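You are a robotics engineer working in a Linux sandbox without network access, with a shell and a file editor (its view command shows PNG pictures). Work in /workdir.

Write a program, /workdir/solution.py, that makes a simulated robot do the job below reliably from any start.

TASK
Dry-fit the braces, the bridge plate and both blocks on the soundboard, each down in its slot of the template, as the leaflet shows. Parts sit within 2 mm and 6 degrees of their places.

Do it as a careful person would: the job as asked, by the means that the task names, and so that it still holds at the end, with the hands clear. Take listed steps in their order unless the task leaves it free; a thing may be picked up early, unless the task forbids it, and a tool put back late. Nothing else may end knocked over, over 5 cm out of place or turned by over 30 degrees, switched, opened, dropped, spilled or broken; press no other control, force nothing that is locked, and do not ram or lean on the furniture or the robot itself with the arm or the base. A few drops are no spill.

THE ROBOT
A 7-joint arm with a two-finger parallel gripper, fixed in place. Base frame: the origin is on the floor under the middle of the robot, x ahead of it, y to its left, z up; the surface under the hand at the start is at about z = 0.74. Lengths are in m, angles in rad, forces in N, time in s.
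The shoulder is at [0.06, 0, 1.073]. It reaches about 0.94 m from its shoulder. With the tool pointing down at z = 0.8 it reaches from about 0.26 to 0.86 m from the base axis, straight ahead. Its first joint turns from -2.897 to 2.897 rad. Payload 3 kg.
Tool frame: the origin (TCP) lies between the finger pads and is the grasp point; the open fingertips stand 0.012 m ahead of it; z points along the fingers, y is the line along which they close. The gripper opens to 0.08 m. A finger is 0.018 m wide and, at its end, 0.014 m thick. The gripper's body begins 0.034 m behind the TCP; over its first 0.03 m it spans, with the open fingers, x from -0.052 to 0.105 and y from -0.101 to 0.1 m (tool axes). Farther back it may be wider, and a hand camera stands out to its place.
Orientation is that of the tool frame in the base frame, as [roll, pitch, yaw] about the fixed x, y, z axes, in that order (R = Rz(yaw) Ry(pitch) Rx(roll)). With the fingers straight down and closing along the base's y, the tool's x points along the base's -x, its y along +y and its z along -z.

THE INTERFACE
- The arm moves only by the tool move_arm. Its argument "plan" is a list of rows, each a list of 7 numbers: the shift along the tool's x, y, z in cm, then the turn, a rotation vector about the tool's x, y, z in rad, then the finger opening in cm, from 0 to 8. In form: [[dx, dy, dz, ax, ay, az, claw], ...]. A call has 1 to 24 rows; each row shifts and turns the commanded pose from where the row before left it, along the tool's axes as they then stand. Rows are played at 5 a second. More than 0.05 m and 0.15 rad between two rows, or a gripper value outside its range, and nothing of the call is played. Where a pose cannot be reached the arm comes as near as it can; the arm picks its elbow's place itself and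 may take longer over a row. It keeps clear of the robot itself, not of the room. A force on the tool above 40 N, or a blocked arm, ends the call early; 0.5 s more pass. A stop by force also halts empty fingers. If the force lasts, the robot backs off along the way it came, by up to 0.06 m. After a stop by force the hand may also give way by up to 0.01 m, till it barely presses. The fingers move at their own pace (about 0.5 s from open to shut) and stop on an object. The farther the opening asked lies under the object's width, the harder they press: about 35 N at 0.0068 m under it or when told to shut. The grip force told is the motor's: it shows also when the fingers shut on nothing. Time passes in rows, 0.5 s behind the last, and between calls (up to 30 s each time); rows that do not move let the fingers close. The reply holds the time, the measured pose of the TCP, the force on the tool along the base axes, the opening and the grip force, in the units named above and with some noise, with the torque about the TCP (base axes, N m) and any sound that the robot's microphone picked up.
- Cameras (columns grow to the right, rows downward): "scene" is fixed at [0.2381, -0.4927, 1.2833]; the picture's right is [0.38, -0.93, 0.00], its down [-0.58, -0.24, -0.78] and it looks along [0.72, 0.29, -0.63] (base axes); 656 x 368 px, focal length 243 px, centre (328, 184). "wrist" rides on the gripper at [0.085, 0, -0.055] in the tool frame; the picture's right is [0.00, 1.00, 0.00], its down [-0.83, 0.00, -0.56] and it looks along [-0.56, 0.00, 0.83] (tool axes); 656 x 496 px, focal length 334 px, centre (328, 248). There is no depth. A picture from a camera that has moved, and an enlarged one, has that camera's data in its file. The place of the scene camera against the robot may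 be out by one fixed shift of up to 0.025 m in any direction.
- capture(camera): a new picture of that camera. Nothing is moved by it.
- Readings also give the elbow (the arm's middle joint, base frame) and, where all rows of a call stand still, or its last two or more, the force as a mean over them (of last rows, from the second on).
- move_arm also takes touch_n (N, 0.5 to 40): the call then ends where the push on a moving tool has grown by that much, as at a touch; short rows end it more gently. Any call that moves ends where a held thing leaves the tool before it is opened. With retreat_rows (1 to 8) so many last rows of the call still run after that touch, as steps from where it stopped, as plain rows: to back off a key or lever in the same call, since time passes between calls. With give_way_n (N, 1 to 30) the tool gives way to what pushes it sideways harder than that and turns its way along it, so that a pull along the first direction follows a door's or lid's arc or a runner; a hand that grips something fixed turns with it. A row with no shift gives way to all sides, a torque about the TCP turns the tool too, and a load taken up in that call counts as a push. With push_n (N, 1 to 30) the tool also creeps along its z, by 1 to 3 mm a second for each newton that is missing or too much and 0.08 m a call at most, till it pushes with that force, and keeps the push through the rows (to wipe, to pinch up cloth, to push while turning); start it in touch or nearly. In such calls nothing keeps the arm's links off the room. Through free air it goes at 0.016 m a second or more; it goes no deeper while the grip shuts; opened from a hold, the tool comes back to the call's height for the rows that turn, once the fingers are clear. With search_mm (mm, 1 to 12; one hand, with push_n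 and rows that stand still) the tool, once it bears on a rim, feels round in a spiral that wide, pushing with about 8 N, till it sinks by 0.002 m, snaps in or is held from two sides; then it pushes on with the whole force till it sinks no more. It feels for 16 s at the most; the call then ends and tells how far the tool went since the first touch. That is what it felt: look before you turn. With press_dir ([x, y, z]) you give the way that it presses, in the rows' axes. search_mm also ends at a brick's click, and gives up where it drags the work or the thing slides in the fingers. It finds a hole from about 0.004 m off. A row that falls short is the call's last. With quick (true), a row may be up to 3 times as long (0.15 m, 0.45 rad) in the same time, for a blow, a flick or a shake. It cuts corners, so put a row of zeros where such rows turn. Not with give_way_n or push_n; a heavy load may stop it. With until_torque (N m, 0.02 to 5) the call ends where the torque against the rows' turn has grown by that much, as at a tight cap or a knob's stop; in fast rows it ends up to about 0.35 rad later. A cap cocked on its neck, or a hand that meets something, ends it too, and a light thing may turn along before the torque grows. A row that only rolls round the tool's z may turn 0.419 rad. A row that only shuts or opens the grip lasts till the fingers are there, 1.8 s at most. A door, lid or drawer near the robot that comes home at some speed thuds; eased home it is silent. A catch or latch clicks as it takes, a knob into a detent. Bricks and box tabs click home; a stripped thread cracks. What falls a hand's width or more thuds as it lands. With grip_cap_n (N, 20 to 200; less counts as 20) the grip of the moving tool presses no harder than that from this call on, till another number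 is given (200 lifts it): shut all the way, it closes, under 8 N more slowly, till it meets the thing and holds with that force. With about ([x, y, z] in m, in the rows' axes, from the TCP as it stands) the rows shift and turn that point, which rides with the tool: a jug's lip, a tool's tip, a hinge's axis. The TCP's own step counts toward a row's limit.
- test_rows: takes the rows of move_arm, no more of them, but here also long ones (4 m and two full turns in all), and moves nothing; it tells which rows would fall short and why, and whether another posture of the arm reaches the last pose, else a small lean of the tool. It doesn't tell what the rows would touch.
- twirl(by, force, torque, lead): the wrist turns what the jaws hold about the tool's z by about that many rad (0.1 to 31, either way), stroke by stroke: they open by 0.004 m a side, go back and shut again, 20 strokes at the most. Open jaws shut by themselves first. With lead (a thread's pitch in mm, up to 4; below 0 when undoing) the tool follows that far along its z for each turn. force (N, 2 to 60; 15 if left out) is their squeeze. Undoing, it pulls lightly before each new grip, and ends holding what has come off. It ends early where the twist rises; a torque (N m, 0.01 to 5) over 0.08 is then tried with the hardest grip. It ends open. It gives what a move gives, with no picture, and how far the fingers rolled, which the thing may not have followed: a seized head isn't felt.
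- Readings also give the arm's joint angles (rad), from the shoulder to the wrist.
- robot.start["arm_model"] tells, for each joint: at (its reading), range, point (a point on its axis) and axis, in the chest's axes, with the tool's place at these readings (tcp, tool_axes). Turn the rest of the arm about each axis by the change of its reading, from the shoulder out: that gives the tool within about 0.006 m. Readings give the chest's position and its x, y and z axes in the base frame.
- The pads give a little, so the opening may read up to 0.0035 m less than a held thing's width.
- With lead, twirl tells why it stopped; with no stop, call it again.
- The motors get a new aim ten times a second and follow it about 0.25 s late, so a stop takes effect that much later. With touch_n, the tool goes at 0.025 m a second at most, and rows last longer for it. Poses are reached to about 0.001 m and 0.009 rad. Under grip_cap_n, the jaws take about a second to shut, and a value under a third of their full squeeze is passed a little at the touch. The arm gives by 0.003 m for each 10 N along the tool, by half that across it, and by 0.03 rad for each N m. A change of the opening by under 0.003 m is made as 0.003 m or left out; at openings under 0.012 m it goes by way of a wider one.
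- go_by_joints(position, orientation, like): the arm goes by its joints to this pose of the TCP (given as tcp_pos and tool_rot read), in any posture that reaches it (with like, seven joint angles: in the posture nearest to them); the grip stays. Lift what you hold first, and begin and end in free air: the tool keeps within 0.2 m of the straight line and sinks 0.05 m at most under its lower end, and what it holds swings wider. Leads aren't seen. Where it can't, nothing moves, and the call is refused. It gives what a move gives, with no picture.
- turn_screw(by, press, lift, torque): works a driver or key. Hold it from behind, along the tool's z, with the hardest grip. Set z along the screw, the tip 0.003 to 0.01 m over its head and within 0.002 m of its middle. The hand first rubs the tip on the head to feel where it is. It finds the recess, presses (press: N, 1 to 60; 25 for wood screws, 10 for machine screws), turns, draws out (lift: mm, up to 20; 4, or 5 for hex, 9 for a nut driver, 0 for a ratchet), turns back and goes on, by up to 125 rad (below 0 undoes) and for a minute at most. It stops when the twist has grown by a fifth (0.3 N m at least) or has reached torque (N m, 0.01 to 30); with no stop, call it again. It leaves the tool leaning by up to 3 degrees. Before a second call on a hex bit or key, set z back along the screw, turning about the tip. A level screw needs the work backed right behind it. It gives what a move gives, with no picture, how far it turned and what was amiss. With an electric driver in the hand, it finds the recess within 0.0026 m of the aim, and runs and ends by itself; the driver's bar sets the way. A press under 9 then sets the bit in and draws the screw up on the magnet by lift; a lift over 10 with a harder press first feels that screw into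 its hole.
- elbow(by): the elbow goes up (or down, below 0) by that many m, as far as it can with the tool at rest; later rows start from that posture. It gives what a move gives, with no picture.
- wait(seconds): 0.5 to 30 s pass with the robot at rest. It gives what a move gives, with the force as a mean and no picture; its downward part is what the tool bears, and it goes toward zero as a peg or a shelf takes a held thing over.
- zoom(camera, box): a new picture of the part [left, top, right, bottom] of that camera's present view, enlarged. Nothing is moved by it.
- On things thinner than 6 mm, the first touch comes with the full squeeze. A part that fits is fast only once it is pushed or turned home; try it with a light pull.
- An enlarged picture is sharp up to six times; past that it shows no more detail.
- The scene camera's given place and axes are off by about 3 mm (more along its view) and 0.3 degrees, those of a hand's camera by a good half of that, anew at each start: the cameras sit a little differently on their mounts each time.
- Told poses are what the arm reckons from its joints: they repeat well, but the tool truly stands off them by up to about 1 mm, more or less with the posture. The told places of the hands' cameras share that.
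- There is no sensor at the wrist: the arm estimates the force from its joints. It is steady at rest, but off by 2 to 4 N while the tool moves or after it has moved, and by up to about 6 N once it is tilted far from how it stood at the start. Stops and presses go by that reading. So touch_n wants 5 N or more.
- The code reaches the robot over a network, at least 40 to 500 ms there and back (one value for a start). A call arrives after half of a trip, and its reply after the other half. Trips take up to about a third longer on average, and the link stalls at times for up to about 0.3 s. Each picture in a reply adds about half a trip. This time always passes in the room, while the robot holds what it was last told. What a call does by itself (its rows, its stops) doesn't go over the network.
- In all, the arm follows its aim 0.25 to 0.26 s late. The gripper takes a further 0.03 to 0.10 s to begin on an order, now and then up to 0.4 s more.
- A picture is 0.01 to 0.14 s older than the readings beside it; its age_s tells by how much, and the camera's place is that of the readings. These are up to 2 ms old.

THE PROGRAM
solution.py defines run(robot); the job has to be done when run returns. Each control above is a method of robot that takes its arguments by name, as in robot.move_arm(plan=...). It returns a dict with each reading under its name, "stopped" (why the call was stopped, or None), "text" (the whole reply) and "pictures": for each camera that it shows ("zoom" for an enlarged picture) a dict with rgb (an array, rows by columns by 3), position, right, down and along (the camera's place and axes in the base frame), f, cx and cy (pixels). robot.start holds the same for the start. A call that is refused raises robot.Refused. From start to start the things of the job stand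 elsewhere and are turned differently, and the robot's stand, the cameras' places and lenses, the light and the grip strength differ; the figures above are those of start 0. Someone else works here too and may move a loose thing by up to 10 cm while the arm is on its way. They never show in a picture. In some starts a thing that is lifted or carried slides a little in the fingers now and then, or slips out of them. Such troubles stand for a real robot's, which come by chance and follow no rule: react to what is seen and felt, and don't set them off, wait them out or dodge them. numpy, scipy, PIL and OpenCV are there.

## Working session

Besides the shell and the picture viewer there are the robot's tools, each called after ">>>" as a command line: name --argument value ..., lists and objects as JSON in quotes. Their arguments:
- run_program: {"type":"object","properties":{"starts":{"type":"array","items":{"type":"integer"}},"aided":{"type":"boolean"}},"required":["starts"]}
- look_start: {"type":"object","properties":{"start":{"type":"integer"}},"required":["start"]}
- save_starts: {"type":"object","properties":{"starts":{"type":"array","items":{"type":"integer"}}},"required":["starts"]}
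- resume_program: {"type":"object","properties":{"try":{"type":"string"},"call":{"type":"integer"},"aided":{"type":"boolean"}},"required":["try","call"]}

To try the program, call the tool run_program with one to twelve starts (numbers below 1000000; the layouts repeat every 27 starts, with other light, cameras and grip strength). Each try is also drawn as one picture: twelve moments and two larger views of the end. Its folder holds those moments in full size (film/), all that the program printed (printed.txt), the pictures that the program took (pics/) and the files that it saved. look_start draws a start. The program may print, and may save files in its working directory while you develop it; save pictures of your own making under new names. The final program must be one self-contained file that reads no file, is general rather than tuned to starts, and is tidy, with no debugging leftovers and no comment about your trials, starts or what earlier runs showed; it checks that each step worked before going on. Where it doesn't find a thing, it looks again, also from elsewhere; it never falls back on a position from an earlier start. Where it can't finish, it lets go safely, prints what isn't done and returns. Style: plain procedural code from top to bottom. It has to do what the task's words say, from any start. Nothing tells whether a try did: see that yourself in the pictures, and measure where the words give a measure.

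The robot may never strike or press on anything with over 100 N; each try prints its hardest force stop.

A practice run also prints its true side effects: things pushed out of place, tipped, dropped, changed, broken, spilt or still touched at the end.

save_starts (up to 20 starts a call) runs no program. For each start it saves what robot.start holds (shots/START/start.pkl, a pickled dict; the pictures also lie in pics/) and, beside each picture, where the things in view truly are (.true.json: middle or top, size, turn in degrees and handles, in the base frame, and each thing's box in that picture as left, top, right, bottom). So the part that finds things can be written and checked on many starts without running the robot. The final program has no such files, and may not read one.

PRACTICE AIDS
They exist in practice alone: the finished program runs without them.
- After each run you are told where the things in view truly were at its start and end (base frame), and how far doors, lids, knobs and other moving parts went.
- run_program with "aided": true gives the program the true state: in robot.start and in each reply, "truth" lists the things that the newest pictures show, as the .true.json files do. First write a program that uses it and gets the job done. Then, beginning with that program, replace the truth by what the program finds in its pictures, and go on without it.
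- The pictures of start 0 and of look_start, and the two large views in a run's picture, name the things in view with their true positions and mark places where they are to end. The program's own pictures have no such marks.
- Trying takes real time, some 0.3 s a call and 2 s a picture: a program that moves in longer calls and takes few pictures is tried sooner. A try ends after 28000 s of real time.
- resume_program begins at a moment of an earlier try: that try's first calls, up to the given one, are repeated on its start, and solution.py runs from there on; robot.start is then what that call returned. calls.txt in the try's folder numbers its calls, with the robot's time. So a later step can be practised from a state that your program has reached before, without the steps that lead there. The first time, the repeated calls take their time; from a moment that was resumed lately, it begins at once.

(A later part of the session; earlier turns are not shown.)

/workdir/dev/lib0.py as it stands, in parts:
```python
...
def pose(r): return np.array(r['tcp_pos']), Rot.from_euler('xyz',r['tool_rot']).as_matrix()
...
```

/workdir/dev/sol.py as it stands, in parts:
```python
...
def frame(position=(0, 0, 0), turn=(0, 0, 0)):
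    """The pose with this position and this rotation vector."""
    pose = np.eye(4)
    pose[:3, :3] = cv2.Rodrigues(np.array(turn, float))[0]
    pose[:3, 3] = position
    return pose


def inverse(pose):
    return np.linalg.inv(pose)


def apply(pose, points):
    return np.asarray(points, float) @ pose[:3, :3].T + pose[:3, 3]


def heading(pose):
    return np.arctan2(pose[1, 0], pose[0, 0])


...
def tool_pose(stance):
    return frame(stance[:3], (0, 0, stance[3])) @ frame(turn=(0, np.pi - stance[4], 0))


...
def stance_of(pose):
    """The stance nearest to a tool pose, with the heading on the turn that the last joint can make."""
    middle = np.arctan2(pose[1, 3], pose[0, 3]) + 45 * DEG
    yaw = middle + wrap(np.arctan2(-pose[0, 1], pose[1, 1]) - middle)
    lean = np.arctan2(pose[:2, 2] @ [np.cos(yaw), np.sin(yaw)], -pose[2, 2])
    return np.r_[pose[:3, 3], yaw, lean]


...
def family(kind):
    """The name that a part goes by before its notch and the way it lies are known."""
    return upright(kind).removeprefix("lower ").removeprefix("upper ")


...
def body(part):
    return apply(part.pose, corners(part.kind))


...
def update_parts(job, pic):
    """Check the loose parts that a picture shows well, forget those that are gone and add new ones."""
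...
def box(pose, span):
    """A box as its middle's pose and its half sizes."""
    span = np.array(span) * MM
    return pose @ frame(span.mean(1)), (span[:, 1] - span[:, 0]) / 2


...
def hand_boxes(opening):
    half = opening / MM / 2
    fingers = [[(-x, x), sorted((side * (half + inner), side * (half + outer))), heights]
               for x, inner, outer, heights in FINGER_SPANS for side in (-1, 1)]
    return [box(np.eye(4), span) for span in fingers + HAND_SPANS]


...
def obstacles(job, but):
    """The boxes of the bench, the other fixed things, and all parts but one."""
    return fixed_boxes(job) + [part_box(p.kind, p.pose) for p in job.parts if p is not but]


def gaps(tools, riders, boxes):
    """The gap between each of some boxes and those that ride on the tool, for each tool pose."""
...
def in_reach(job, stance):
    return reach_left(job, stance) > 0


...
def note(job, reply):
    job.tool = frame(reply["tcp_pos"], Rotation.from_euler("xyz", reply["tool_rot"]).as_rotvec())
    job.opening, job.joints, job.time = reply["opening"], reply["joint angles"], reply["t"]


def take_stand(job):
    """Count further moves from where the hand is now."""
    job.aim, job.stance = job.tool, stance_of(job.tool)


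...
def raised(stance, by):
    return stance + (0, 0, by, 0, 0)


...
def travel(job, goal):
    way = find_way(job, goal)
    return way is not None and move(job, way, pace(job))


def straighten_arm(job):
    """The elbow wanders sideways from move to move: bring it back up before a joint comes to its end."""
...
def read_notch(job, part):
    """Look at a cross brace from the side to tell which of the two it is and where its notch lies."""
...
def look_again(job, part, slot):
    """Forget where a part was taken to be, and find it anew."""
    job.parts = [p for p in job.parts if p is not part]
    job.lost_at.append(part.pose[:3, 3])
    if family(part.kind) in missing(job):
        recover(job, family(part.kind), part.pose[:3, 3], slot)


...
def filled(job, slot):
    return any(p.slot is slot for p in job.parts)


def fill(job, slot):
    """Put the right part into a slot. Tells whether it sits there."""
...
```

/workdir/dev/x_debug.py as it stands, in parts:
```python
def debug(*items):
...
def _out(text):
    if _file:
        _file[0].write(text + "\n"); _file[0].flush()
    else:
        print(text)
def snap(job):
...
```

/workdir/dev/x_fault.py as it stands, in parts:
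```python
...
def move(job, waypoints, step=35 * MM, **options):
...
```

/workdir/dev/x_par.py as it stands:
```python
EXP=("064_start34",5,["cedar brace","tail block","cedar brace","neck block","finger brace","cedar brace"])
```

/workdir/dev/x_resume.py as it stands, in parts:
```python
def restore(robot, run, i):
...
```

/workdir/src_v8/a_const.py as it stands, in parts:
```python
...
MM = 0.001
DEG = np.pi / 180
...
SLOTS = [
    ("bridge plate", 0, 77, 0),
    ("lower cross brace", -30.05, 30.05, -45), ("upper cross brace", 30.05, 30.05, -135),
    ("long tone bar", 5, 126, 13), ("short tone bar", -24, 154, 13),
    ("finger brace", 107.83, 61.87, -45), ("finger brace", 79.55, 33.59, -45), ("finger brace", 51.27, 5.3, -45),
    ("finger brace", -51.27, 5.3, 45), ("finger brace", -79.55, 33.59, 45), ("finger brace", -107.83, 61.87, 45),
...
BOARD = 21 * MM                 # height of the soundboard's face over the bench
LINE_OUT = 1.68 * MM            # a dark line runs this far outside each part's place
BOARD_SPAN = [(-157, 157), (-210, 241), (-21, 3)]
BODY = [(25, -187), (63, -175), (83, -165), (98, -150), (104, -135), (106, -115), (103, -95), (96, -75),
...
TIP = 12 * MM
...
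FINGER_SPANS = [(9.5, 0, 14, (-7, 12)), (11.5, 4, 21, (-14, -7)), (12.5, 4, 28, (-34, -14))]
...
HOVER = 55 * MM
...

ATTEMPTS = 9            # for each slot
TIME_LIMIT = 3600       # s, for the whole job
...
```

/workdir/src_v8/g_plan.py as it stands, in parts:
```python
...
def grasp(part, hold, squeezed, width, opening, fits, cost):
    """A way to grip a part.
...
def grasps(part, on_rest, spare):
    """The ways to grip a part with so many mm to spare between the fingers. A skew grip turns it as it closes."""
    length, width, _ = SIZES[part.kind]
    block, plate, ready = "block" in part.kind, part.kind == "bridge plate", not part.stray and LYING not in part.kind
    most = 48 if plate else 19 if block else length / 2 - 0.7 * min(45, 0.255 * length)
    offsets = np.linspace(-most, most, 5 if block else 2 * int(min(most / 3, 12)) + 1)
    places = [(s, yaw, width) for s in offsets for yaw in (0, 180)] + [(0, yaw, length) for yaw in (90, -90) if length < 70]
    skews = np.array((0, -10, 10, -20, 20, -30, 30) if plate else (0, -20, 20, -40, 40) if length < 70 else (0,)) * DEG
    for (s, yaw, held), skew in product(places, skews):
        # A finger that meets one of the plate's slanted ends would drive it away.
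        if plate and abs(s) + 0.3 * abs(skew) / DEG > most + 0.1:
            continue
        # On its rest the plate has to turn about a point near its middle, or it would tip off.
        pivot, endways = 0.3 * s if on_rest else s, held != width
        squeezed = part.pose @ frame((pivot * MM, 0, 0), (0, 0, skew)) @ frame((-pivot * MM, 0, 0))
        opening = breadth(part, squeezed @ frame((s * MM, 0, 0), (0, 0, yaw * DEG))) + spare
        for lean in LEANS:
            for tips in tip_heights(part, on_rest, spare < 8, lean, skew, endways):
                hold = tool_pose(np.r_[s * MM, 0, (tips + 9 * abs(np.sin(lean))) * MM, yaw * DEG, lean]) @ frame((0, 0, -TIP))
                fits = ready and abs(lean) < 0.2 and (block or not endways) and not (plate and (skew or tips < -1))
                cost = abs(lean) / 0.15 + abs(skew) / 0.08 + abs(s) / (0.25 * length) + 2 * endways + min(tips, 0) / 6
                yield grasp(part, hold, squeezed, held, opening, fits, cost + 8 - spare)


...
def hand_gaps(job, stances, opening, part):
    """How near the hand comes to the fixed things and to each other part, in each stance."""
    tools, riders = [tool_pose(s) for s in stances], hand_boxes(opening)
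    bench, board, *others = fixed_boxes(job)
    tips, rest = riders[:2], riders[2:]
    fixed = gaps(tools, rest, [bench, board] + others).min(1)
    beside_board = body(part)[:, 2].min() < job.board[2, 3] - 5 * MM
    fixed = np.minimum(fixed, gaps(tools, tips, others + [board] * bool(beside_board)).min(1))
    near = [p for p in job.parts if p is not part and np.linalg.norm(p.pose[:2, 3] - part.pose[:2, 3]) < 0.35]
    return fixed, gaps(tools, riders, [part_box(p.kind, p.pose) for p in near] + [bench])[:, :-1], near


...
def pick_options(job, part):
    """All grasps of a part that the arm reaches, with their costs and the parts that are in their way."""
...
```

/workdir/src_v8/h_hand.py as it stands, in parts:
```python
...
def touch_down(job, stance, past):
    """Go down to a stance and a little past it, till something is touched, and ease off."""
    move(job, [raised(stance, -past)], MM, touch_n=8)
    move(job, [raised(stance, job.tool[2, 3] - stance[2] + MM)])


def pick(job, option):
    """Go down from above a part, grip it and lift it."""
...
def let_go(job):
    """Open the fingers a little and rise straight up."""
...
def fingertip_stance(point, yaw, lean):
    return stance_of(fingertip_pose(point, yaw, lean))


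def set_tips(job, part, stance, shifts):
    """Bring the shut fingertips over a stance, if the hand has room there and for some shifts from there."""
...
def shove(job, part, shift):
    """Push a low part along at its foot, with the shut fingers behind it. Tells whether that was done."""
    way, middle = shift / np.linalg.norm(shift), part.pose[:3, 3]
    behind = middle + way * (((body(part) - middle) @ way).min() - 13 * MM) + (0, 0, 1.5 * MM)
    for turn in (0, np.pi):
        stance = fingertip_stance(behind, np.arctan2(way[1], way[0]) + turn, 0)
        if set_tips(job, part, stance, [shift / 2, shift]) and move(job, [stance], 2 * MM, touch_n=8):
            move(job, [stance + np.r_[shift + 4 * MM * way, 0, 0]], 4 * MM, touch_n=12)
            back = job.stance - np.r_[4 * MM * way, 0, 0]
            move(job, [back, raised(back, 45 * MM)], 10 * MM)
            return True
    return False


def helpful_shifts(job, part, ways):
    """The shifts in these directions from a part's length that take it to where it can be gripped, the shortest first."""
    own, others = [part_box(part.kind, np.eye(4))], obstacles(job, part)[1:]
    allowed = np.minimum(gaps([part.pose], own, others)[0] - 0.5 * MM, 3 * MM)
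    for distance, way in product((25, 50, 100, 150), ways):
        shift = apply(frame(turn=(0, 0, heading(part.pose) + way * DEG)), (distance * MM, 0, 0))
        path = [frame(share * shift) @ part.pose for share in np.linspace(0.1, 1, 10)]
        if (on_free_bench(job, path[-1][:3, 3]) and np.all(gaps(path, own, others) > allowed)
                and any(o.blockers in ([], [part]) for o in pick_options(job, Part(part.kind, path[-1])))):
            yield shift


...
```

View /workdir/pics/m.png

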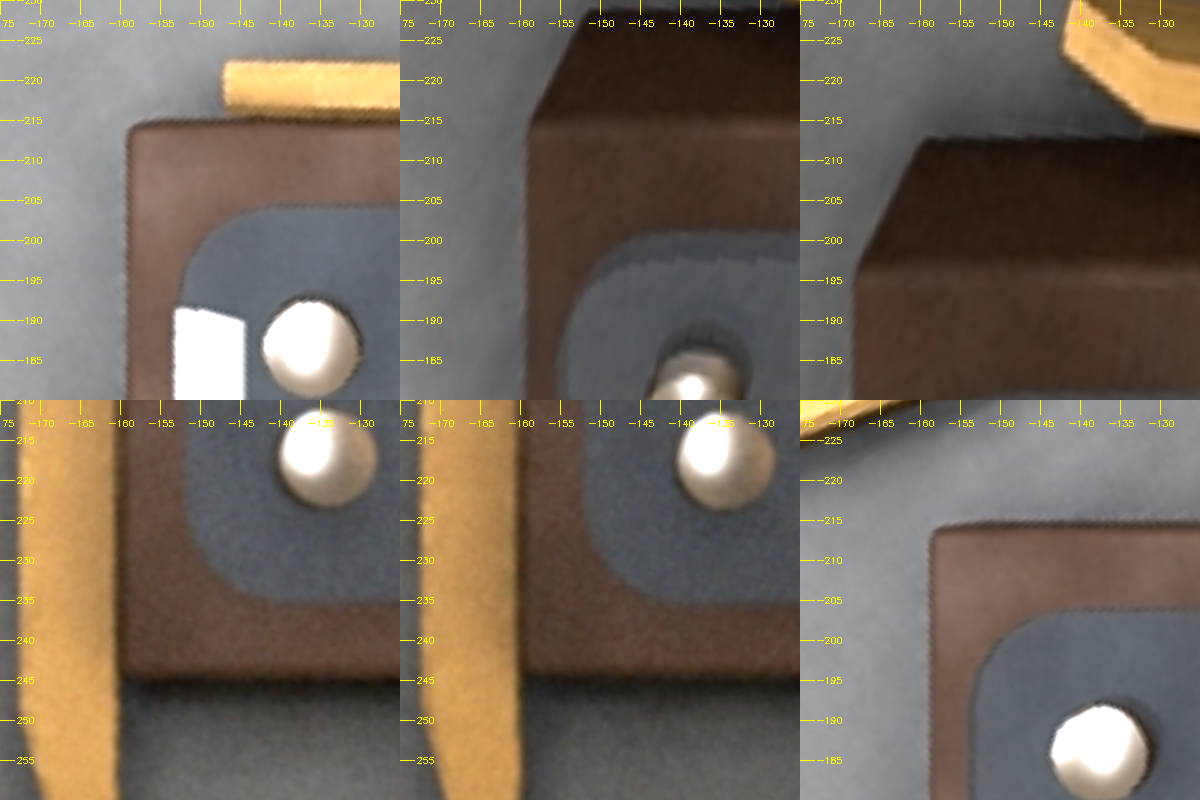

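```bash
cd /workdir && python3 - <<'EOF'
def sub(p,a,b):
    s=open(p).read(); assert s.count(a)==1,(p,a,s.count(a)); open(p,'w').write(s.replace(a,b))
sub('src/a_const.py','BOARD_SPAN = [(-157, 157), (-210, 241), (-21, 3)]','BOARD_SPAN = [(-160, 160), (-215, 245), (-21, 3)]')
sub('src/a_const.py','ATTEMPTS = 9            # for each slot','ATTEMPTS = 14           # for each slot')
sub('src/g_plan.py','''    places = [(s, yaw, width) for s in offsets for yaw in (0, 180)] + [(0, yaw, length) for yaw in (90, -90) if length < 70]
''','''    places = [(s, 0, yaw, width) for s in offsets for yaw in (0, 180)]
    places += [(0, aside, yaw, length) for aside in [0] + [-8, -4, 4, 8] * (not block) for yaw in (90, -90) if length < 70]
''')
sub('src/g_plan.py','for (s, yaw, held), skew in','for (s, aside, yaw, held), skew in')
sub('src/g_plan.py','''                hold = tool_pose(np.r_[s * MM, 0, (tips + 9 * abs(np.sin(lean))) * MM, yaw * DEG, lean]) @ frame((0, 0, -TIP))
''','''                point = np.array([s, aside, tips + 9 * abs(np.sin(lean))]) * MM
                hold = tool_pose(np.r_[point, yaw * DEG, lean]) @ frame((0, 0, -TIP))
''')
sub('src/g_plan.py','yield grasp(part, hold, squeezed, held, opening, fits, cost + 8 - spare)','yield grasp(part, hold, squeezed, held, opening, fits, cost + abs(aside) / 2 + 8 - spare)')
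sub('src/g_plan.py','''    tips, rest = riders[:2], riders[2:]
    fixed = gaps(tools, rest, [bench, board] + others).min(1)
    beside_board = body(part)[:, 2].min() < job.board[2, 3] - 5 * MM
    fixed = np.minimum(fixed, gaps(tools, tips, others + [board] * bool(beside_board)).min(1))
''','''    swept_tips = np.eye(4) @ frame((0, 0, riders[0][0][2, 3])), riders[0][1] + (0, abs(riders[0][0][1, 3]), 0)
    fixed = gaps(tools, riders[2:], [bench, board] + others).min(1)
    beside_board = body(part)[:, 2].min() < job.board[2, 3] - 5 * MM
    fixed = np.minimum(fixed, gaps(tools, [swept_tips], others + [board] * bool(beside_board)).min(1))
''')
sub('src/g_plan.py','''    swept_tips = np.eye(4) @ frame((0, 0, riders[0][0][2, 3])), riders[0][1] + (0, abs(riders[0][0][1, 3]), 0)
''','''    x, _, thickness, heights = FINGER_SPANS[0]
    swept_tips = box(np.eye(4), [(-x, x), np.array([-1, 1]) * (opening / MM / 2 + thickness), heights])
''')
sub('src/h_hand.py','''- 13 * MM) + (0, 0, 1.5 * MM)
    for turn in (0, np.pi):
        stance = fingertip_stance(behind, np.arctan2(way[1], way[0]) + turn, 0)
        if set_tips(job, part, stance, [shift / 2, shift]) and move(job, [stance], 2 * MM, touch_n=8):
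            move(job, [stance + np.r_[shift + 4 * MM * way, 0, 0]], 4 * MM, touch_n=12)
''','''- 4 * MM) + (0, 0, 1.5 * MM)
    for aside, (turn, half) in product((0, 8, -8), ((0, 9), (180, 9), (90, 13), (-90, 13))):
        point = behind + (aside * np.cross((0, 0, 1), way) - half * way) * MM
        stance = fingertip_stance(point, np.arctan2(way[1], way[0]) + turn * DEG, 0)
        if set_tips(job, part, stance, [shift / 2, shift]) and move(job, [stance], 2 * MM, touch_n=8):
            move(job, [stance + np.r_[shift + 4 * MM * way, 0, 0]], 4 * MM, touch_n=12)
''')
sub('src/h_hand.py','product((25, 50, 100, 150), ways)','product((25, 50, 100, 150, 220), ways)')
EOF
cat > dev/x_exp8.py <<'EOF'

def to_wall(job, part, x, y, turn, way):
    """development only: stand a part against the board's side"""
    straighten_arm(job)
    way = apply(frame(turn=(0, 0, heading(job.board))), (*way, 0))
    for option in pick_options(job, part)[:60]:
        if option.blockers or not option.fits: continue
        for t in (0, 180):
            place = frame(-way * 24 * MM) @ job.board @ frame((x * MM, y * MM, -BOARD), (0, 0, (turn + t) * DEG))
            stance = stance_of(place @ option.hold)
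            if in_reach(job, stance) and gaps([place @ option.hold], hand_boxes(option.opening), obstacles(job, part)[1:]).min() > 0.5 * MM:
                break
        else: continue
        job.claw = float(option.opening)
        if not (travel(job, raised(option.stance, HOVER)) and pick(job, option)): return False
        stance = stance_of(place @ inverse(job.grip))
        travel(job, raised(stance, 30 * MM)); touch_down(job, stance, 5 * MM); let_go(job)
        part.pose = place
        for t in (0, np.pi):
            stance = fingertip_stance(place[:3, 3] - way * 19 * MM + (0, 0, MM), np.arctan2(way[1], way[0]) + t, 0)
            if set_tips(job, part, stance, []):
                move(job, [stance], 4 * MM); move(job, [stance + np.r_[way * 29 * MM, 0, 0]], 1.5 * MM, touch_n=8)
                back = job.stance - np.r_[3 * MM * way, 0, 0]; move(job, [back, raised(back, 0.045)], 10 * MM)
                return True
        return False

def run(robot):
    RUN, PIC, CASES = EXP
    job = restore(robot, RUN, PIC); note(job, robot.start); take_stand(job)
    try:
        update_parts(job, snap(job))
        for kind, *where in CASES:
            slot = next(s for s in SLOTS if family(s[0]) == kind and not filled(job, s))
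            debug("slot", (kind,))
            place = apply(job.board, (where[0] * MM, where[1] * MM, 0))
            part = min([p for p in job.parts if family(p.kind) == kind and not p.slot], key=lambda p: np.linalg.norm(p.pose[:3, 3] - place))
            _out("FAULT %s" % to_wall(job, part, *where))
            look_again(job, part, slot)
            others = [p for p in job.parts[:-1] if family(p.kind) == kind and not p.slot]
            for p in others: p.slot = "x"
            if kind == "cross brace":
                read_notch(job, job.parts[-1]); slot = next(s for s in SLOTS if s[0] == job.parts[-1].kind)
            _out("RESULT %s" % fill(job, slot))
            for p in others: p.slot = None
        debug("slot", ("end",))
    except Exception:
        print(traceback.format_exc())
EOF
echo 'EXP=("064_start34",5,[("finger brace",-60,-218.5,0,(0,1)),("cedar brace",-165,-60,90,(1,0)),("short tone bar",-163.5,60,90,(1,0)),("cross brace",0,249,0,(0,-1)),("long tone bar",30,248.5,0,(0,-1)),("transverse bar",-165.5,20,90,(1,0))])' > dev/x_par.py; python3 dev/build.py dev/x_debug.py dev/x_par.py dev/x_resume.py dev/x_fault.py dev/x_exp8.py
```

```text
1558 lines
```

>>> resume_program --try "064_start34" --call 19 --aided true

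```text
start 34: the program ran to its end; ended at 409 s after 147 calls; force stops 0; side effects: none; picture: runs/073_start34/film.png
truly, at the start (base frame, m): lower cross brace middle [0.692, 0.189, 0.748], turned -2.0 degrees; upper cross brace middle [0.641, 0.244, 0.747], turned 2.0 degrees; transverse bar middle [0.729, 0.3, 0.747], turned 0.0 degrees; long tone bar middle [0.653, 0.339, 0.746], turned 2.0 degrees; short tone bar middle [0.646, 0.391, 0.746], turned 11.0 degrees; finger brace middle [0.452, -0.222, 0.746], turned -10.0 degrees; finger brace middle [0.683, -0.344, 0.746], turned 27.0 degrees; finger brace middle [0.517, -0.341, 0.746], turned -24.0 degrees; finger brace middle [0.581, -0.388, 0.746], turned 4.0 degrees; finger brace middle [0.463, -0.394, 0.746], turned 13.0 degrees; finger brace middle [0.696, -0.397, 0.746], turned 2.0 degrees; cedar brace middle [0.476, -0.434, 0.745], turned -13.0 degrees; cedar brace middle [0.64, -0.478, 0.745], turned -13.0 degrees; cedar brace middle [0.544, -0.493, 0.745], turned -26.0 degrees; cedar brace middle [0.754, -0.527, 0.745], turned -11.0 degrees; neck block middle [0.793, -0.354, 0.774], turned -94.0 degrees
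truly, at the end (base frame, m): lower cross brace middle [0.635, -0.055, 0.768], turned -45.0 degrees; upper cross brace middle [0.641, 0.245, 0.747], turned 2.0 degrees; transverse bar middle [0.666, -0.206, 0.768], turned 0.0 degrees; long tone bar middle [0.67, 0.041, 0.767], turned 13.0 degrees; short tone bar middle [0.641, 0.069, 0.767], turned 13.0 degrees; finger brace middle [0.452, -0.222, 0.746], turned -10.0 degrees; finger brace middle [0.683, -0.344, 0.746], turned 27.0 degrees; finger brace middle [0.517, -0.341, 0.746], turned -24.0 degrees; finger brace middle [0.773, -0.023, 0.767], turned -45.0 degrees; finger brace middle [0.463, -0.394, 0.746], turned 13.0 degrees; finger brace middle [0.696, -0.397, 0.746], turned 2.0 degrees; cedar brace middle [0.717, -0.176, 0.766], turned -90.0 degrees; cedar brace middle [0.64, -0.478, 0.745], turned -13.0 degrees; cedar brace middle [0.544, -0.493, 0.745], turned -26.0 degrees; cedar brace middle [0.754, -0.527, 0.745], turned -11.0 degrees; neck block middle [0.793, -0.354, 0.774], turned -94.0 degrees
```

```bash
cd /workdir; d=$(ls -d runs/073_*); cat $d/printed.txt; grep -v "^    #\|  pic\|  stray\|^board" $d/log.txt | cut -c1-150
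```

```text
slot ('finger brace',)
FAULT None
TRUTH finger T(fing [-1  1] z-21/-21 t0) [('neck block', 0), ('tail block', 0)]
found finger brace [-83.6 -303.9 -21.0 | -0.0 -0.0 3.9] False
  back? 1.00 0.57
slot ('finger brace', 107.83, 61.87, -45)
plan finger brace [0.0 0.0 16.8 | 0.0 180.0 0.0] 0.28 True
held [0.3 -0.0 0.0 | 0.0 -0.0 0.0] 0.41 1.00 [1 1]
down [0.2 -0.5 3.3 | 0.2 0.1 -0.3]
STOP<3: it sank and bears again, or is held from t>
feel [ 1.7 -1.4 -0.6]
seated finger T(fing [0 0] z0/0 t0) [0.4 0.3 0.0 | 0.0 0.0 0.1] 0.53 0.54 1.00
RESULT True
slot ('cedar brace',)
FAULT None
TRUTH cedar  T(ceda [1 0] z-21/-21 t0) [('tail block', 0)]
found cedar brace [-188.6 -349.5 -21.0 | -0.0 -0.0 167.3] False
  back? 1.00 0.59
slot ('cedar brace', 52, -91, 90)
plan cedar brace [0.0 -0.0 16.8 | -180.0 0.0 0.0] 0.45 True
held [-0.0 -0.4 -0.0 | 0.0 -0.0 -0.0] 0.45 1.00 [1 1]
down [0.2 0.1 3.4 | -0.0 0.3 -0.0]
STOP<3: it sank and bears again, or is held from t>
feel [-0.5 -2.4 -0.6]
seated cedar  T(ceda [0 1] z0/0 t0) [-0.4 0.6 -0.0 | -0.0 -0.0 0.2] 0.76 0.58 1.00
RESULT True
slot ('short tone bar',)
FAULT None
TRUTH short  T(shor [-1  0] z-21/-21 t0) [('tail block', 0)]
found short tone bar [-19.4 476.3 -21.0 | 0.0 -0.0 10.8] False
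  back? 1.00 0.56
slot ('short tone bar', -24, 154, 13)
plan short tone bar [-0.0 0.0 16.8 | 0.0 180.0 0.0] 0.01 True
held [0.0 0.0 0.0 | 0.0 -0.0 0.0] 0.62 1.00 [1 1]
down [0.2 0.1 -0.5 | -0.1 -0.2 -0.1]
seated short  T(shor [-1  0] z0/0 t0) [-0.5 -0.3 0.0 | 0.0 0.0 0.0] 0.64 0.59 1.00
RESULT True
slot ('cross brace',)
FAULT False
TRUTH cross  T(lowe [1 1] z-21/-21 t0) [('tail block', 0)]
found cross brace [107.2 310.3 -21.0 | -0.0 -0.0 174.6] False
  back? 0.98 0.56
slot ('lower cross brace', -30.05, 30.05, -45)
plan lower cross brace [16.0 0.0 16.8 | 0.0 180.0 0.0] 12.25 False
plan lower cross brace [-48.0 0.0 16.8 | 0.0 180.0 0.0] 1.28 True
held [-0.3 0.2 0.0 | -0.0 0.0 0.1] 0.68 1.00 [1 0]
down [-0.6 -0.6 -0.3 | -0.1 -0.1 -0.1]
seated lower  T(lowe [ 0 -1] z0/0 t0) [-0.4 -0.3 0.1 | 0.0 0.0 -0.1] 0.68 0.70 0.98
RESULT True
slot ('long tone bar',)
FAULT None
TRUTH long t T(long [-1 -1] z-21/-21 t0) [('tail block', 0)]
found long tone bar [-12.4 425.1 -20.9 | -0.0 -0.0 2.1] False
  back? 1.00 0.53
slot ('long tone bar', 5, 126, 13)
plan long tone bar [-4.4 0.0 16.8 | 0.0 180.0 0.0] 0.17 True
held [0.2 0.3 0.0 | -0.0 0.0 -0.1] 0.76 1.00 [1 1]
down [0.6 -0.0 0.7 | 0.2 -0.0 0.1]
STOP<3: it sank and bears again, or is held from t>
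feel [ 0.2  0.2 -0.4]
seated long t T(long [-1  0] z0/0 t0) [-0.6 -0.2 0.0 | -0.0 0.0 -0.2] 0.72 0.70 1.00
RESULT True
slot ('transverse bar',)
FAULT None
TRUTH transv T(tran [-1 -1] z-21/-21 t0) [('tail block', 0)]
found transverse bar [63.5 385.8 -21.0 | 0.0 -0.0 0.4] False
  back? 1.00 0.47
slot ('transverse bar', 0, -122, 0)
plan transverse bar [9.8 -0.0 16.8 | -180.0 0.0 0.0] 0.22 True
held [-0.8 -0.4 0.0 | 0.0 -0.0 -0.0] 0.75 1.00 [0 1]
down [-0.2 0.5 0.0 | 0.0 -0.1 0.1]
seated transv T(tran [0 1] z0/0 t0) [0.6 0.2 0.1 | 0.0 -0.0 -0.0] 0.61 0.56 1.00
RESULT True
slot ('end',)
```

```bash
cd /workdir; ls; wc -l src/*; cat dev/build.py; ls dev; ls tries 2>/dev/null | tail -5
```

```text
dev
pics
runs
shots
solution.py
src
src_v1
src_v2
src_v3
src_v4
src_v5
src_v6
src_v7
src_v8
start0
  110 src/a_const.py
  111 src/b_geom.py
  106 src/c_pic.py
   49 src/d_board.py
  234 src/d_parts.py
  203 src/e_move.py
   66 src/f_cal.py
  180 src/g_plan.py
  243 src/h_hand.py
  256 src/i_job.py
 1558 total
import glob,sys
src=''.join(open(f).read() for f in sorted(glob.glob('/workdir/src/[a-y]_*.py')))
open('/workdir/dev/sol.py','w').write(src+open('/workdir/dev/x_debug.py').read())
if len(sys.argv)>1:
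    extra=''.join(open(f).read() for f in sys.argv[1:] if f!='-')
    open('/workdir/solution.py','w').write(src+extra)
print(len(src.splitlines()),'lines')
a.py
ba.py
build.py
e.sh
fing.py
h.py
last.sh
layouts.pkl
lg.sh
lib0.py
mklay.py
mont.py
o1.txt
o2.txt
sf.py
shapefit.py
sm.py
sol.py
t1.py
t2.py
t_all.py
t_board.py
t_dbg.py
t_dbg2.py
t_edge.py
t_lay.py
t_parts.py
t_plan.py
t_plan2.py
t_plate.py
t_seat.py
t_stray.py
t_stray2.py
util.py
x_collect.py
x_debug.py
x_exp.py
x_exp2.py
x_exp3.py
x_exp4.py
x_exp5.py
x_exp6.py
x_exp7.py
x_exp8.py
x_fault.py
x_par.py
x_rand.py
x_resume.py
```

```bash
cd /workdir; cat src/a_const.py src/b_geom.py src/c_pic.py src/d_board.py
```

```text
"""Dry-fit the braces, the bridge plate and the blocks of a guitar top in their template.

Everything is found with the wrist camera. Poses are 4x4 matrices in the base frame. The board's
frame lies on the soundboard at the crossing of the X brace, with y toward the tail. A part's frame
lies in the middle of its underside, with x along it. A "stance" is the hand's x, y, z, heading and
lean; at lean 0 the fingers point down, and the camera rides behind them and looks along the heading.
"""
from dataclasses import dataclass
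from itertools import product
from types import SimpleNamespace

import cv2
import numpy as np
from scipy.ndimage import gaussian_filter1d
from scipy.optimize import least_squares
from scipy.spatial.transform import Rotation

MM = 0.001
DEG = np.pi / 180

# The parts: length, width and height in mm. The notches of the cross braces lie toward their +x.
SIZES = {
    "cross brace": (255, 8, 15), "lower cross brace": (255, 8, 15), "upper cross brace": (255, 8, 15),
    "long tone bar": (165, 7, 13), "short tone bar": (120, 7, 13), "finger brace": (48, 7, 12),
    "transverse bar": (180, 11, 15), "cedar brace": (36, 10, 11),
    "bridge plate": (152, 30, 3), "neck block": (58, 30, 68), "tail block": (58, 18, 68),
}
# A fallen part counts as a kind of its own: its turn from standing in degrees, and the order of its sizes then.
LYING, ON_SIDE, ON_BACK, ON_END = " lying", " lying on its side", " lying on its back", " lying on its end"
POSTURES = {ON_SIDE: ((90, 0, 0), (0, 2, 1)), ON_BACK: ((180, 0, 0), (0, 1, 2)), ON_END: ((0, -90, 0), (2, 1, 0))}
SIZES |= {kind + posture: tuple(size[i] for i in order)
          for kind, size in SIZES.items() for posture, (_, order) in POSTURES.items()}
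PLATE_OUTLINE = [(76, 15), (-76, 15), (-76, 12), (-49, -15), (49, -15), (76, 12)]
PALE_WOOD = ("cross brace", "long tone bar", "short tone bar", "finger brace", "transverse bar", "bridge plate")
RED_WOOD = ("cedar brace", "neck block", "tail block")
NOTCH_AT = 42.5 * MM
RISER = 13 * MM                 # the plate waits on a rest of this height
RISER_SPAN = [(-43, 43), (-20, 20), (-13, 0)]

# The template's slots in the leaflet's order: part, x and y in mm, direction in degrees.
SLOTS = [
    ("bridge plate", 0, 77, 0),
    ("lower cross brace", -30.05, 30.05, -45), ("upper cross brace", 30.05, 30.05, -135),
    ("long tone bar", 5, 126, 13), ("short tone bar", -24, 154, 13),
    ("finger brace", 107.83, 61.87, -45), ("finger brace", 79.55, 33.59, -45), ("finger brace", 51.27, 5.3, -45),
    ("finger brace", -51.27, 5.3, 45), ("finger brace", -79.55, 33.59, 45), ("finger brace", -107.83, 61.87, 45),
    ("transverse bar", 0, -122, 0),
    ("cedar brace", 52, -91, 90), ("cedar brace", -52, -91, 90),
    ("cedar brace", 57, -153, 0), ("cedar brace", -57, -153, 0),
    ("neck block", 0, -172, 0), ("tail block", 0, 207, 0),
]
TEMPLATE = 3 * MM               # thickness of the template
BOARD = 21 * MM                 # height of the soundboard's face over the bench
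LINE_OUT = 1.68 * MM            # a dark line runs this far outside each part's place
BOARD_SPAN = [(-160, 160), (-215, 245), (-21, 3)]
BODY = [(25, -187), (63, -175), (83, -165), (98, -150), (104, -135), (106, -115), (103, -95), (96, -75),
        (89, -55), (88, -41), (91, -25), (101, -5), (116, 15), (129, 35), (137, 55), (142, 75), (143.5, 105),
        (139, 135), (131, 155), (117, 175), (94, 195), (72, 205), (45, 213), (0, 218)]
SOUNDHOLE = (0, -72, 35)

# The hand, in the tool frame.
TIP = 12 * MM
CAMERA_AT = np.array([85, 0, -55]) * MM
CAMERA_TILT = 0.597
FINGER_SHAPE = [        # convex pieces, in mm, with y from the pad's face
    [(x, y, z) for x in (-9.6, 9.6) for y, z in ((0.5, 11), (11, 12), (0.5, -4), (15, -7))],
    [(x, y, z) for x, y, z in [(11, 7, -4), (11, 15, -4), (13, 10, -34), (13, 28, -22), (13, 28, -34)]
     for x in (-x, x)],
]
HAND_SPANS = [          # boxes in mm: body, camera, its bracket, connector, flange, wrist
    [(-22, 22), (-102, 102), (-60, -33)], [(-32, 32), (-104, 104), (-105, -52)],
    [(75, 117), (-22, 22), (-100, -51)], [(0, 100), (-22, 22), (-110, -66)],
    [(-55, 0), (-20, 20), (-88, -47)], [(-46, 46), (-46, 46), (-260, -100)],
]
FINGER_SPANS = [(9.5, 0, 14, (-7, 12)), (11.5, 4, 21, (-14, -7)), (12.5, 4, 28, (-34, -14))]
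UPPER_ARM, FOREARM, WRIST_BACK, WRIST_ASIDE, ARM_REACH = 0.3266, 0.3928, 0.207, 0.088, 0.715
LEAST_BEND = 18 * DEG           # with the hand more nearly in line with the forearm, the wrist flips over
HOME, HOME_POSTURE = np.array([0.56, 0, 1.02, 0, 0]), [0, 0.3, 0, 1.8, 0, 1.0, -0.8]
LEANS = np.array([0, -8, 8, -16, 16, -24, 24, 30, -32, -40]) * DEG
TWIST_RANGE = (-110 * DEG, 200 * DEG)

# What the hand keeps out of, in the board's frame, in mm: the wall beyond the tail, the back wall,
# the pedal board with its pedals and their knobs, and the leaflet, which leans back from behind the board.
FURNITURE = [
    [(-700, 500), (620, 700), (-21, 900)], [(420, 500), (-1200, 700), (-21, 900)],
    [(79, 230), (-1200, -494), (-21, 5)], [(83, 230), (-1200, -503), (-21, 67)], [(102, 230), (-1200, -515), (-21, 87)],
]
LEAFLET_PLACE = [(160, 400), (-200, 220), (-21, -20)]
FAR_SIDE = 235 * MM         # what looks like a part behind this line is a drawing on the leaflet
PARKING = [(-300, 150), (-480, 540)]
LEAFLET_FOOT, LEAFLET_LEAN, LEAFLET_SPAN = 178 * MM, 28 * DEG, [(0, 60), (-290, 370), (0, 310)]

CELL = 1.5 * MM         # grid of the views from above
RESTING = [5 * MM, 5 * MM, 0.2 * MM, 1e-4, 1e-4, 0.1]       # how far a first guess of a pose may be off
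IN_HAND = [3 * MM, MM, 0.02 * MM, 1e-4, 1e-4, 0.01]
FALLEN = [8 * MM, 8 * MM, 3 * MM, 0.03, 0.05, 0.2]
SEEN_WELL = 0.8         # a part is measured only within a ball of this size that hangs under the camera
HOVER = 55 * MM
IN_VIEW = 81 * MM       # the camera sees the end of a held part up to this far behind the fingers
# The fingertips' way over a lying brace that they roll upright, in its frame and in multiples of its thickness.
ROLL_PATH = np.array([(0, 0.43, -0.14), (0, 0.86, -0.5), (0, 1.3, -0.57), (0, 2.6, -0.57)])

ATTEMPTS = 14           # for each slot
TIME_LIMIT = 3600       # s, for the whole job

# Views of the bench: the point looked at in the board's frame and its distance in mm, heading and tilt in degrees.
SURVEY = [(0, -350, 360, -90, 15), (0, 420, 340, 90, 25), (-220, -100, 330, 0, 10), (170, -350, 280, -20, 25),
          (-120, -420, 280, 0, 10), (100, 400, 340, 20, 15), (-200, 300, 340, 0, 10), (150, -420, 260, -90, 30),
          (200, -300, 300, 140, 5), (0, 480, 260, 90, 15)]
BOARD_VIEWS = [(0, 20, 330, 0, 10), (0, 100, 220, 0, 15), (0, -110, 220, 0, 15)]


# ---------------------------------------------------------------- geometry

def frame(position=(0, 0, 0), turn=(0, 0, 0)):
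    """The pose with this position and this rotation vector."""
    pose = np.eye(4)
    pose[:3, :3] = cv2.Rodrigues(np.array(turn, float))[0]
    pose[:3, 3] = position
    return pose


def inverse(pose):
    return np.linalg.inv(pose)


def apply(pose, points):
    return np.asarray(points, float) @ pose[:3, :3].T + pose[:3, 3]


def heading(pose):
    return np.arctan2(pose[1, 0], pose[0, 0])


def wrap(angle):
    return (angle + np.pi) % (2 * np.pi) - np.pi


def tool_pose(stance):
    return frame(stance[:3], (0, 0, stance[3])) @ frame(turn=(0, np.pi - stance[4], 0))


def fingertip_pose(point, yaw, lean):
    """The tool's pose in which the lowest edge of the fingertips lies on a point."""
    return tool_pose(np.r_[point, yaw, lean]) @ frame((-np.sign(lean) * 9 * MM, 0, -TIP))


def stance_of(pose):
    """The stance nearest to a tool pose, with the heading on the turn that the last joint can make."""
    middle = np.arctan2(pose[1, 3], pose[0, 3]) + 45 * DEG
    yaw = middle + wrap(np.arctan2(-pose[0, 1], pose[1, 1]) - middle)
    lean = np.arctan2(pose[:2, 2] @ [np.cos(yaw), np.sin(yaw)], -pose[2, 2])
    return np.r_[pose[:3, 3], yaw, lean]


def span_corners(span):
    return np.array([(x, y, z) for x in span[0] for y in span[1] for z in span[2]]) * MM


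def upright(kind):
    return kind.split(LYING)[0]


def family(kind):
    """The name that a part goes by before its notch and the way it lies are known."""
    return upright(kind).removeprefix("lower ").removeprefix("upper ")


def footprint(kind):
    """The outline of a part's underside, counter-clockwise."""
    length, width, _ = SIZES[kind]
    if kind == "bridge plate":
        return np.array(PLATE_OUTLINE) * MM
    return np.array([(length, width), (-length, width), (-length, -width), (length, -width)]) * MM / 2


def lying_frame(kind):
    """The frame of a standing part in the frame that it has as it lies."""
    turn = np.array(POSTURES[kind.removeprefix(upright(kind))][0]) * DEG
    return frame((0, 0, SIZES[kind][2] * MM / 2), turn) @ frame((0, 0, -SIZES[upright(kind)][2] * MM / 2))


def corners(kind):
    """The corners of a part. Braces and blocks have bevelled tops, braces also tapered ends."""
    length, width, height = SIZES[kind]
    if LYING in kind:
        return apply(lying_frame(kind), corners(upright(kind)))
    if kind == "bridge plate":
        return np.array([(x, y, z) for x, y in footprint(kind) for z in (0, height * MM)])
    end, side = length / 2, width / 2
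    if "block" in kind:
        quarter = [(end, side, 0), (end, side, height - 1.2), (end - 1.2, side - 1.2, height)]
    else:
        quarter = [(x, y, z) for x, top in ((end, 4.4), (end - min(45, 0.255 * length), height))
                   for y, z in ((side, 0), (side, top - 1.5), (side - 1.2, top))]
    return np.array([(a * x, b * y, z) for a in (-1, 1) for b in (-1, 1) for x, y, z in quarter]) * MM


def slot_pose(slot):
    """Where a slot's part belongs, in the board's frame."""
    return frame((slot[1] * MM, slot[2] * MM, 0), (0, 0, slot[3] * DEG))


def template_lines():
    """Points on the template's dark lines, and the lines' directions, in the board's frame."""
    outlines = [apply(slot_pose(s), np.pad(footprint(s[0]), ((0, 0), (0, 1))))[:, :2] for s in SLOTS]
    points, directions = [], []
    for outline in outlines:
        others = [(o / MM).astype(np.float32) for o in outlines if o is not outline]
        for a, b in zip(outline, np.roll(outline, -1, 0)):
            length = np.linalg.norm(b - a)
            along = (b - a) / length
            for s in np.linspace(MM, length - MM, max(3, int(length / (3 * MM)))):
                p = a + s * along + LINE_OUT * np.array([along[1], -along[0]])
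                if all(cv2.pointPolygonTest(o, tuple(p / MM), True) < -4 for o in others):
                    points.append((*p, TEMPLATE))
                    directions.append((*along, 0))
    return np.array(points), np.array(directions)


LINE_POINTS, LINE_DIRECTIONS = template_lines()


# ---------------------------------------------------------------- pictures

def develop(job, shot):
    """A wrist picture with its corrected camera, its colours and the pixels that the fingers leave free."""
    told = frame(shot["position"])
    left, _, right = np.linalg.svd(np.column_stack([shot["right"], shot["down"], shot["along"]]))
    told[:3, :3] = left @ right
    rgb = shot["rgb"].astype(np.float32) * job.white
    light = cv2.GaussianBlur(rgb.sum(2), (0, 0), 0.8) + 20
    pic = SimpleNamespace(told=told, camera=told @ job.mount, f=shot["f"], centre=np.array([shot["cx"], shot["cy"]]),
                          rgb=rgb, light=light, chroma=(rgb[..., 0] - rgb[..., 2]) / light, tool=job.tool)
    half = job.opening / MM / 2
    fingers = [apply(job.tool, np.array([(x, side * (half + y), z) for x, y, z in piece]) * MM)
               for side in (-1, 1) for piece in FINGER_SHAPE]
    pic.free = ~cover(pic, fingers, 3)
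    return pic


def snap(job):
    return develop(job, job.robot.capture(camera="wrist")["pictures"]["wrist"])


def project(pic, points):
    local = apply(inverse(pic.camera), points)
    return local[..., :2] / np.maximum(local[..., 2:], 5 * MM) * pic.f + pic.centre


def cast(pic, points, height):
    """Where the camera's rays through these points meet a level plane."""
    eye = pic.camera[:3, 3]
    rays = points - eye
    return eye + rays * (height - eye[2]) / np.minimum(rays[..., 2:], -MM)


def sample(image, pixels):
    """The image's values at these pixel places; 0 outside of it."""
    at = np.clip(pixels, -9, 9999).astype(np.float32).reshape(len(pixels), -1, 2) - 0.5
    values = cv2.remap(image.astype(np.float32, copy=False), at, None, cv2.INTER_LINEAR)
    return values.reshape(pixels.shape[:-1] + image.shape[2:])


def paint(mask, outlines, grow=0):
    """Fill the convex hull of each set of pixel places, grown by some pixels."""
    for outline in outlines:
        hull = cv2.convexHull(np.round((np.clip(outline, -3000, 3000) - 0.5) * 8).astype(np.int32))
        cv2.fillConvexPoly(mask, hull, 1, shift=3)
        if grow:
            cv2.polylines(mask, [hull], True, 1, 2 * grow, shift=3)
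    return mask


def cover(pic, bodies, grow=0):
    """The pixels that convex bodies hide."""
    return paint(np.zeros(pic.chroma.shape, np.uint8), [project(pic, b) for b in bodies], grow) > 0


def from_above(pic, image, corner, cells, cell):
    """The image as it lies on a level plane: columns along x and rows along y from a corner."""
    x, y = np.meshgrid(np.arange(cells[0]) + 0.5, np.arange(cells[1]) + 0.5)
    return sample(image, project(pic, corner + cell * np.dstack([x, y, 0 * x])))


def search_across(pic, image, points, directions, reach, order):
    """Look across model lines for the strongest fall (order 1) or dark line (order 2) of an image.

    Gives the search directions, the offsets in pixels, and the values before, at and behind each find.
    """
    pixels = project(pic, points)
    tangent = project(pic, points + MM * directions) - pixels
    normals = tangent[:, ::-1] * (1, -1) / (np.linalg.norm(tangent, axis=1, keepdims=True) + 1e-9)
    span = np.clip(reach * pic.f / np.linalg.norm(points - pic.camera[:3, 3], axis=1), 2, 60)[:, None]
    steps = np.arange(-span.max() - 5, span.max() + 5, 0.25)
    profile = sample(image, pixels[:, None] + steps[:, None] * normals[:, None])
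    response = gaussian_filter1d(profile, 4.5, axis=1, order=order) * (-1) ** order
    best = np.argmax(np.where(abs(steps) <= span, response * (1 - 0.4 * (steps / span) ** 2), -np.inf), 1)
    rows = np.arange(len(best))
    low, peak, high = (response[rows, best + k] for k in (-1, 0, 1))
    between = np.clip((low - high) / (2 * np.minimum(low - 2 * peak + high, -1e-9)), -1, 1)
    return normals, steps[best] + 0.25 * between, [profile[rows, best + k] for k in (-12, 0, 12)]


def fit_pose(pic, pose, spread, reaches, measure):
    """Move a pose till a model's lines lie on what measure(pose, reach) finds in the picture.

    spread tells how far it may be off in each of its own six freedoms. Gives the pose and the
    remaining miss, in pixels, of each model point in view (infinite where nothing was found).
    """
    change, miss = np.zeros(6), np.zeros(0)
    for reach in reaches:
        now = pose @ frame(change[:3], change[3:])
        points, normals, offsets, found = measure(now, reach)
        if found.sum() < 4:
            return now, np.full(len(points), np.inf)
        pixels = project(pic, apply(now, points))
        slopes = np.column_stack([((project(pic, apply(now @ frame(e[:3], e[3:]), points)) - pixels) * normals).sum(1)
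                                  for e in np.eye(6) * 1e-5]) / 1e-5
        step = np.zeros(6)
        for scale in np.geomspace(max(2, reach * 1500), max(0.5, reach * 300), 5):
            weights = found / (1 + ((offsets - slopes @ step) / scale) ** 2)
            step = np.linalg.solve(slopes.T * weights @ slopes + np.diag(np.power(spread, -2.0)),
                                   slopes.T * weights @ offsets - change / np.square(spread))
        change += step
        miss = np.where(found, abs(offsets - slopes @ step), np.inf)
    return pose @ frame(change[:3], change[3:]), miss


# ---------------------------------------------------------------- finding the template

def match_soundboard(pic, around, radius, turns, cell):
    """Find the pale guitar outline near a point. Gives the board's pose and how well it matches."""
    count = int(2 * (radius + 0.26) / cell)
    corner = around - (count * cell / 2, count * cell / 2, 0)
    seen = from_above(pic, pic.free, corner, (count, count), cell) > 0.99
    light = np.log(from_above(pic, pic.rgb[..., 1], corner, (count, count), cell) + 10)
    light = (light - light[seen].mean()) * seen if seen.any() else 0 * light
    seen, size = seen.astype(np.float32), int(0.52 / cell)
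    outline = np.array([(x, y, 0) for x, y in BODY] + [(-x, y, 0) for x, y in BODY[::-1]]) * MM
    best = (-1, None)
    for turn in turns:
        turned = frame((size / 2 * cell, size / 2 * cell, 0), (0, 0, turn))
        body = np.zeros((size, size), np.float32)
        cv2.fillPoly(body, [np.int32((apply(turned, outline)[:, :2] / cell - 0.5) * 8)], 1, shift=3)
        rim = cv2.dilate(body, np.ones((int(0.02 / cell) | 1,) * 2))
        hole = np.int32((apply(turned, np.r_[SOUNDHOLE[:2], 0] * MM)[:2] / cell - 0.5) * 8)
        cv2.circle(body, tuple(map(int, hole)), int(SOUNDHOLE[2] * MM / cell * 8), 0, -1, shift=3)
        n, n_body, total, total_body, squares = (
            cv2.matchTemplate(image, kernel, cv2.TM_CCORR)
            for image, kernel in ((seen, rim), (seen, body), (light, rim), (light, body), (light ** 2, rim)))
        n = np.maximum(n, 1)
        variances = (squares - total ** 2 / n) * (n_body - n_body ** 2 / n)
        score = (total_body - total * n_body / n) / np.sqrt(np.maximum(variances, 1)) * (n > 0.45 * rim.sum())
        _, value, _, at = cv2.minMaxLoc(score)
        if value > best[0]:
            best = (value, frame(corner + cell * np.array([*at, 0])) @ turned)
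    return best[::-1]


def fit_template(pic, board, hidden, spread, reaches):
    """Fit the template's dark lines. Gives the board's pose and how many line points agree with it."""
    light = np.log(pic.rgb[..., 0] + 10)
    pixels = project(pic, apply(board, LINE_POINTS))
    view = sample(pic.free & ~hidden, pixels[:, None] + [(-6, -6), (6, 6), (0, 0)]).min(1) > 0.99
    points, directions = LINE_POINTS[view], LINE_DIRECTIONS[view]
    if len(points) < 20:
        return board, 0

    def measure(pose, reach):
        normals, offsets, (before, line, behind) = search_across(
            pic, light, apply(pose, points), directions @ pose[:3, :3].T, reach, 2)
        return points, normals, offsets, np.minimum(before, behind) - line > 0.04

    pose, miss = fit_pose(pic, board, spread, reaches, measure)
    return pose, int((miss < 0.7).sum())
```

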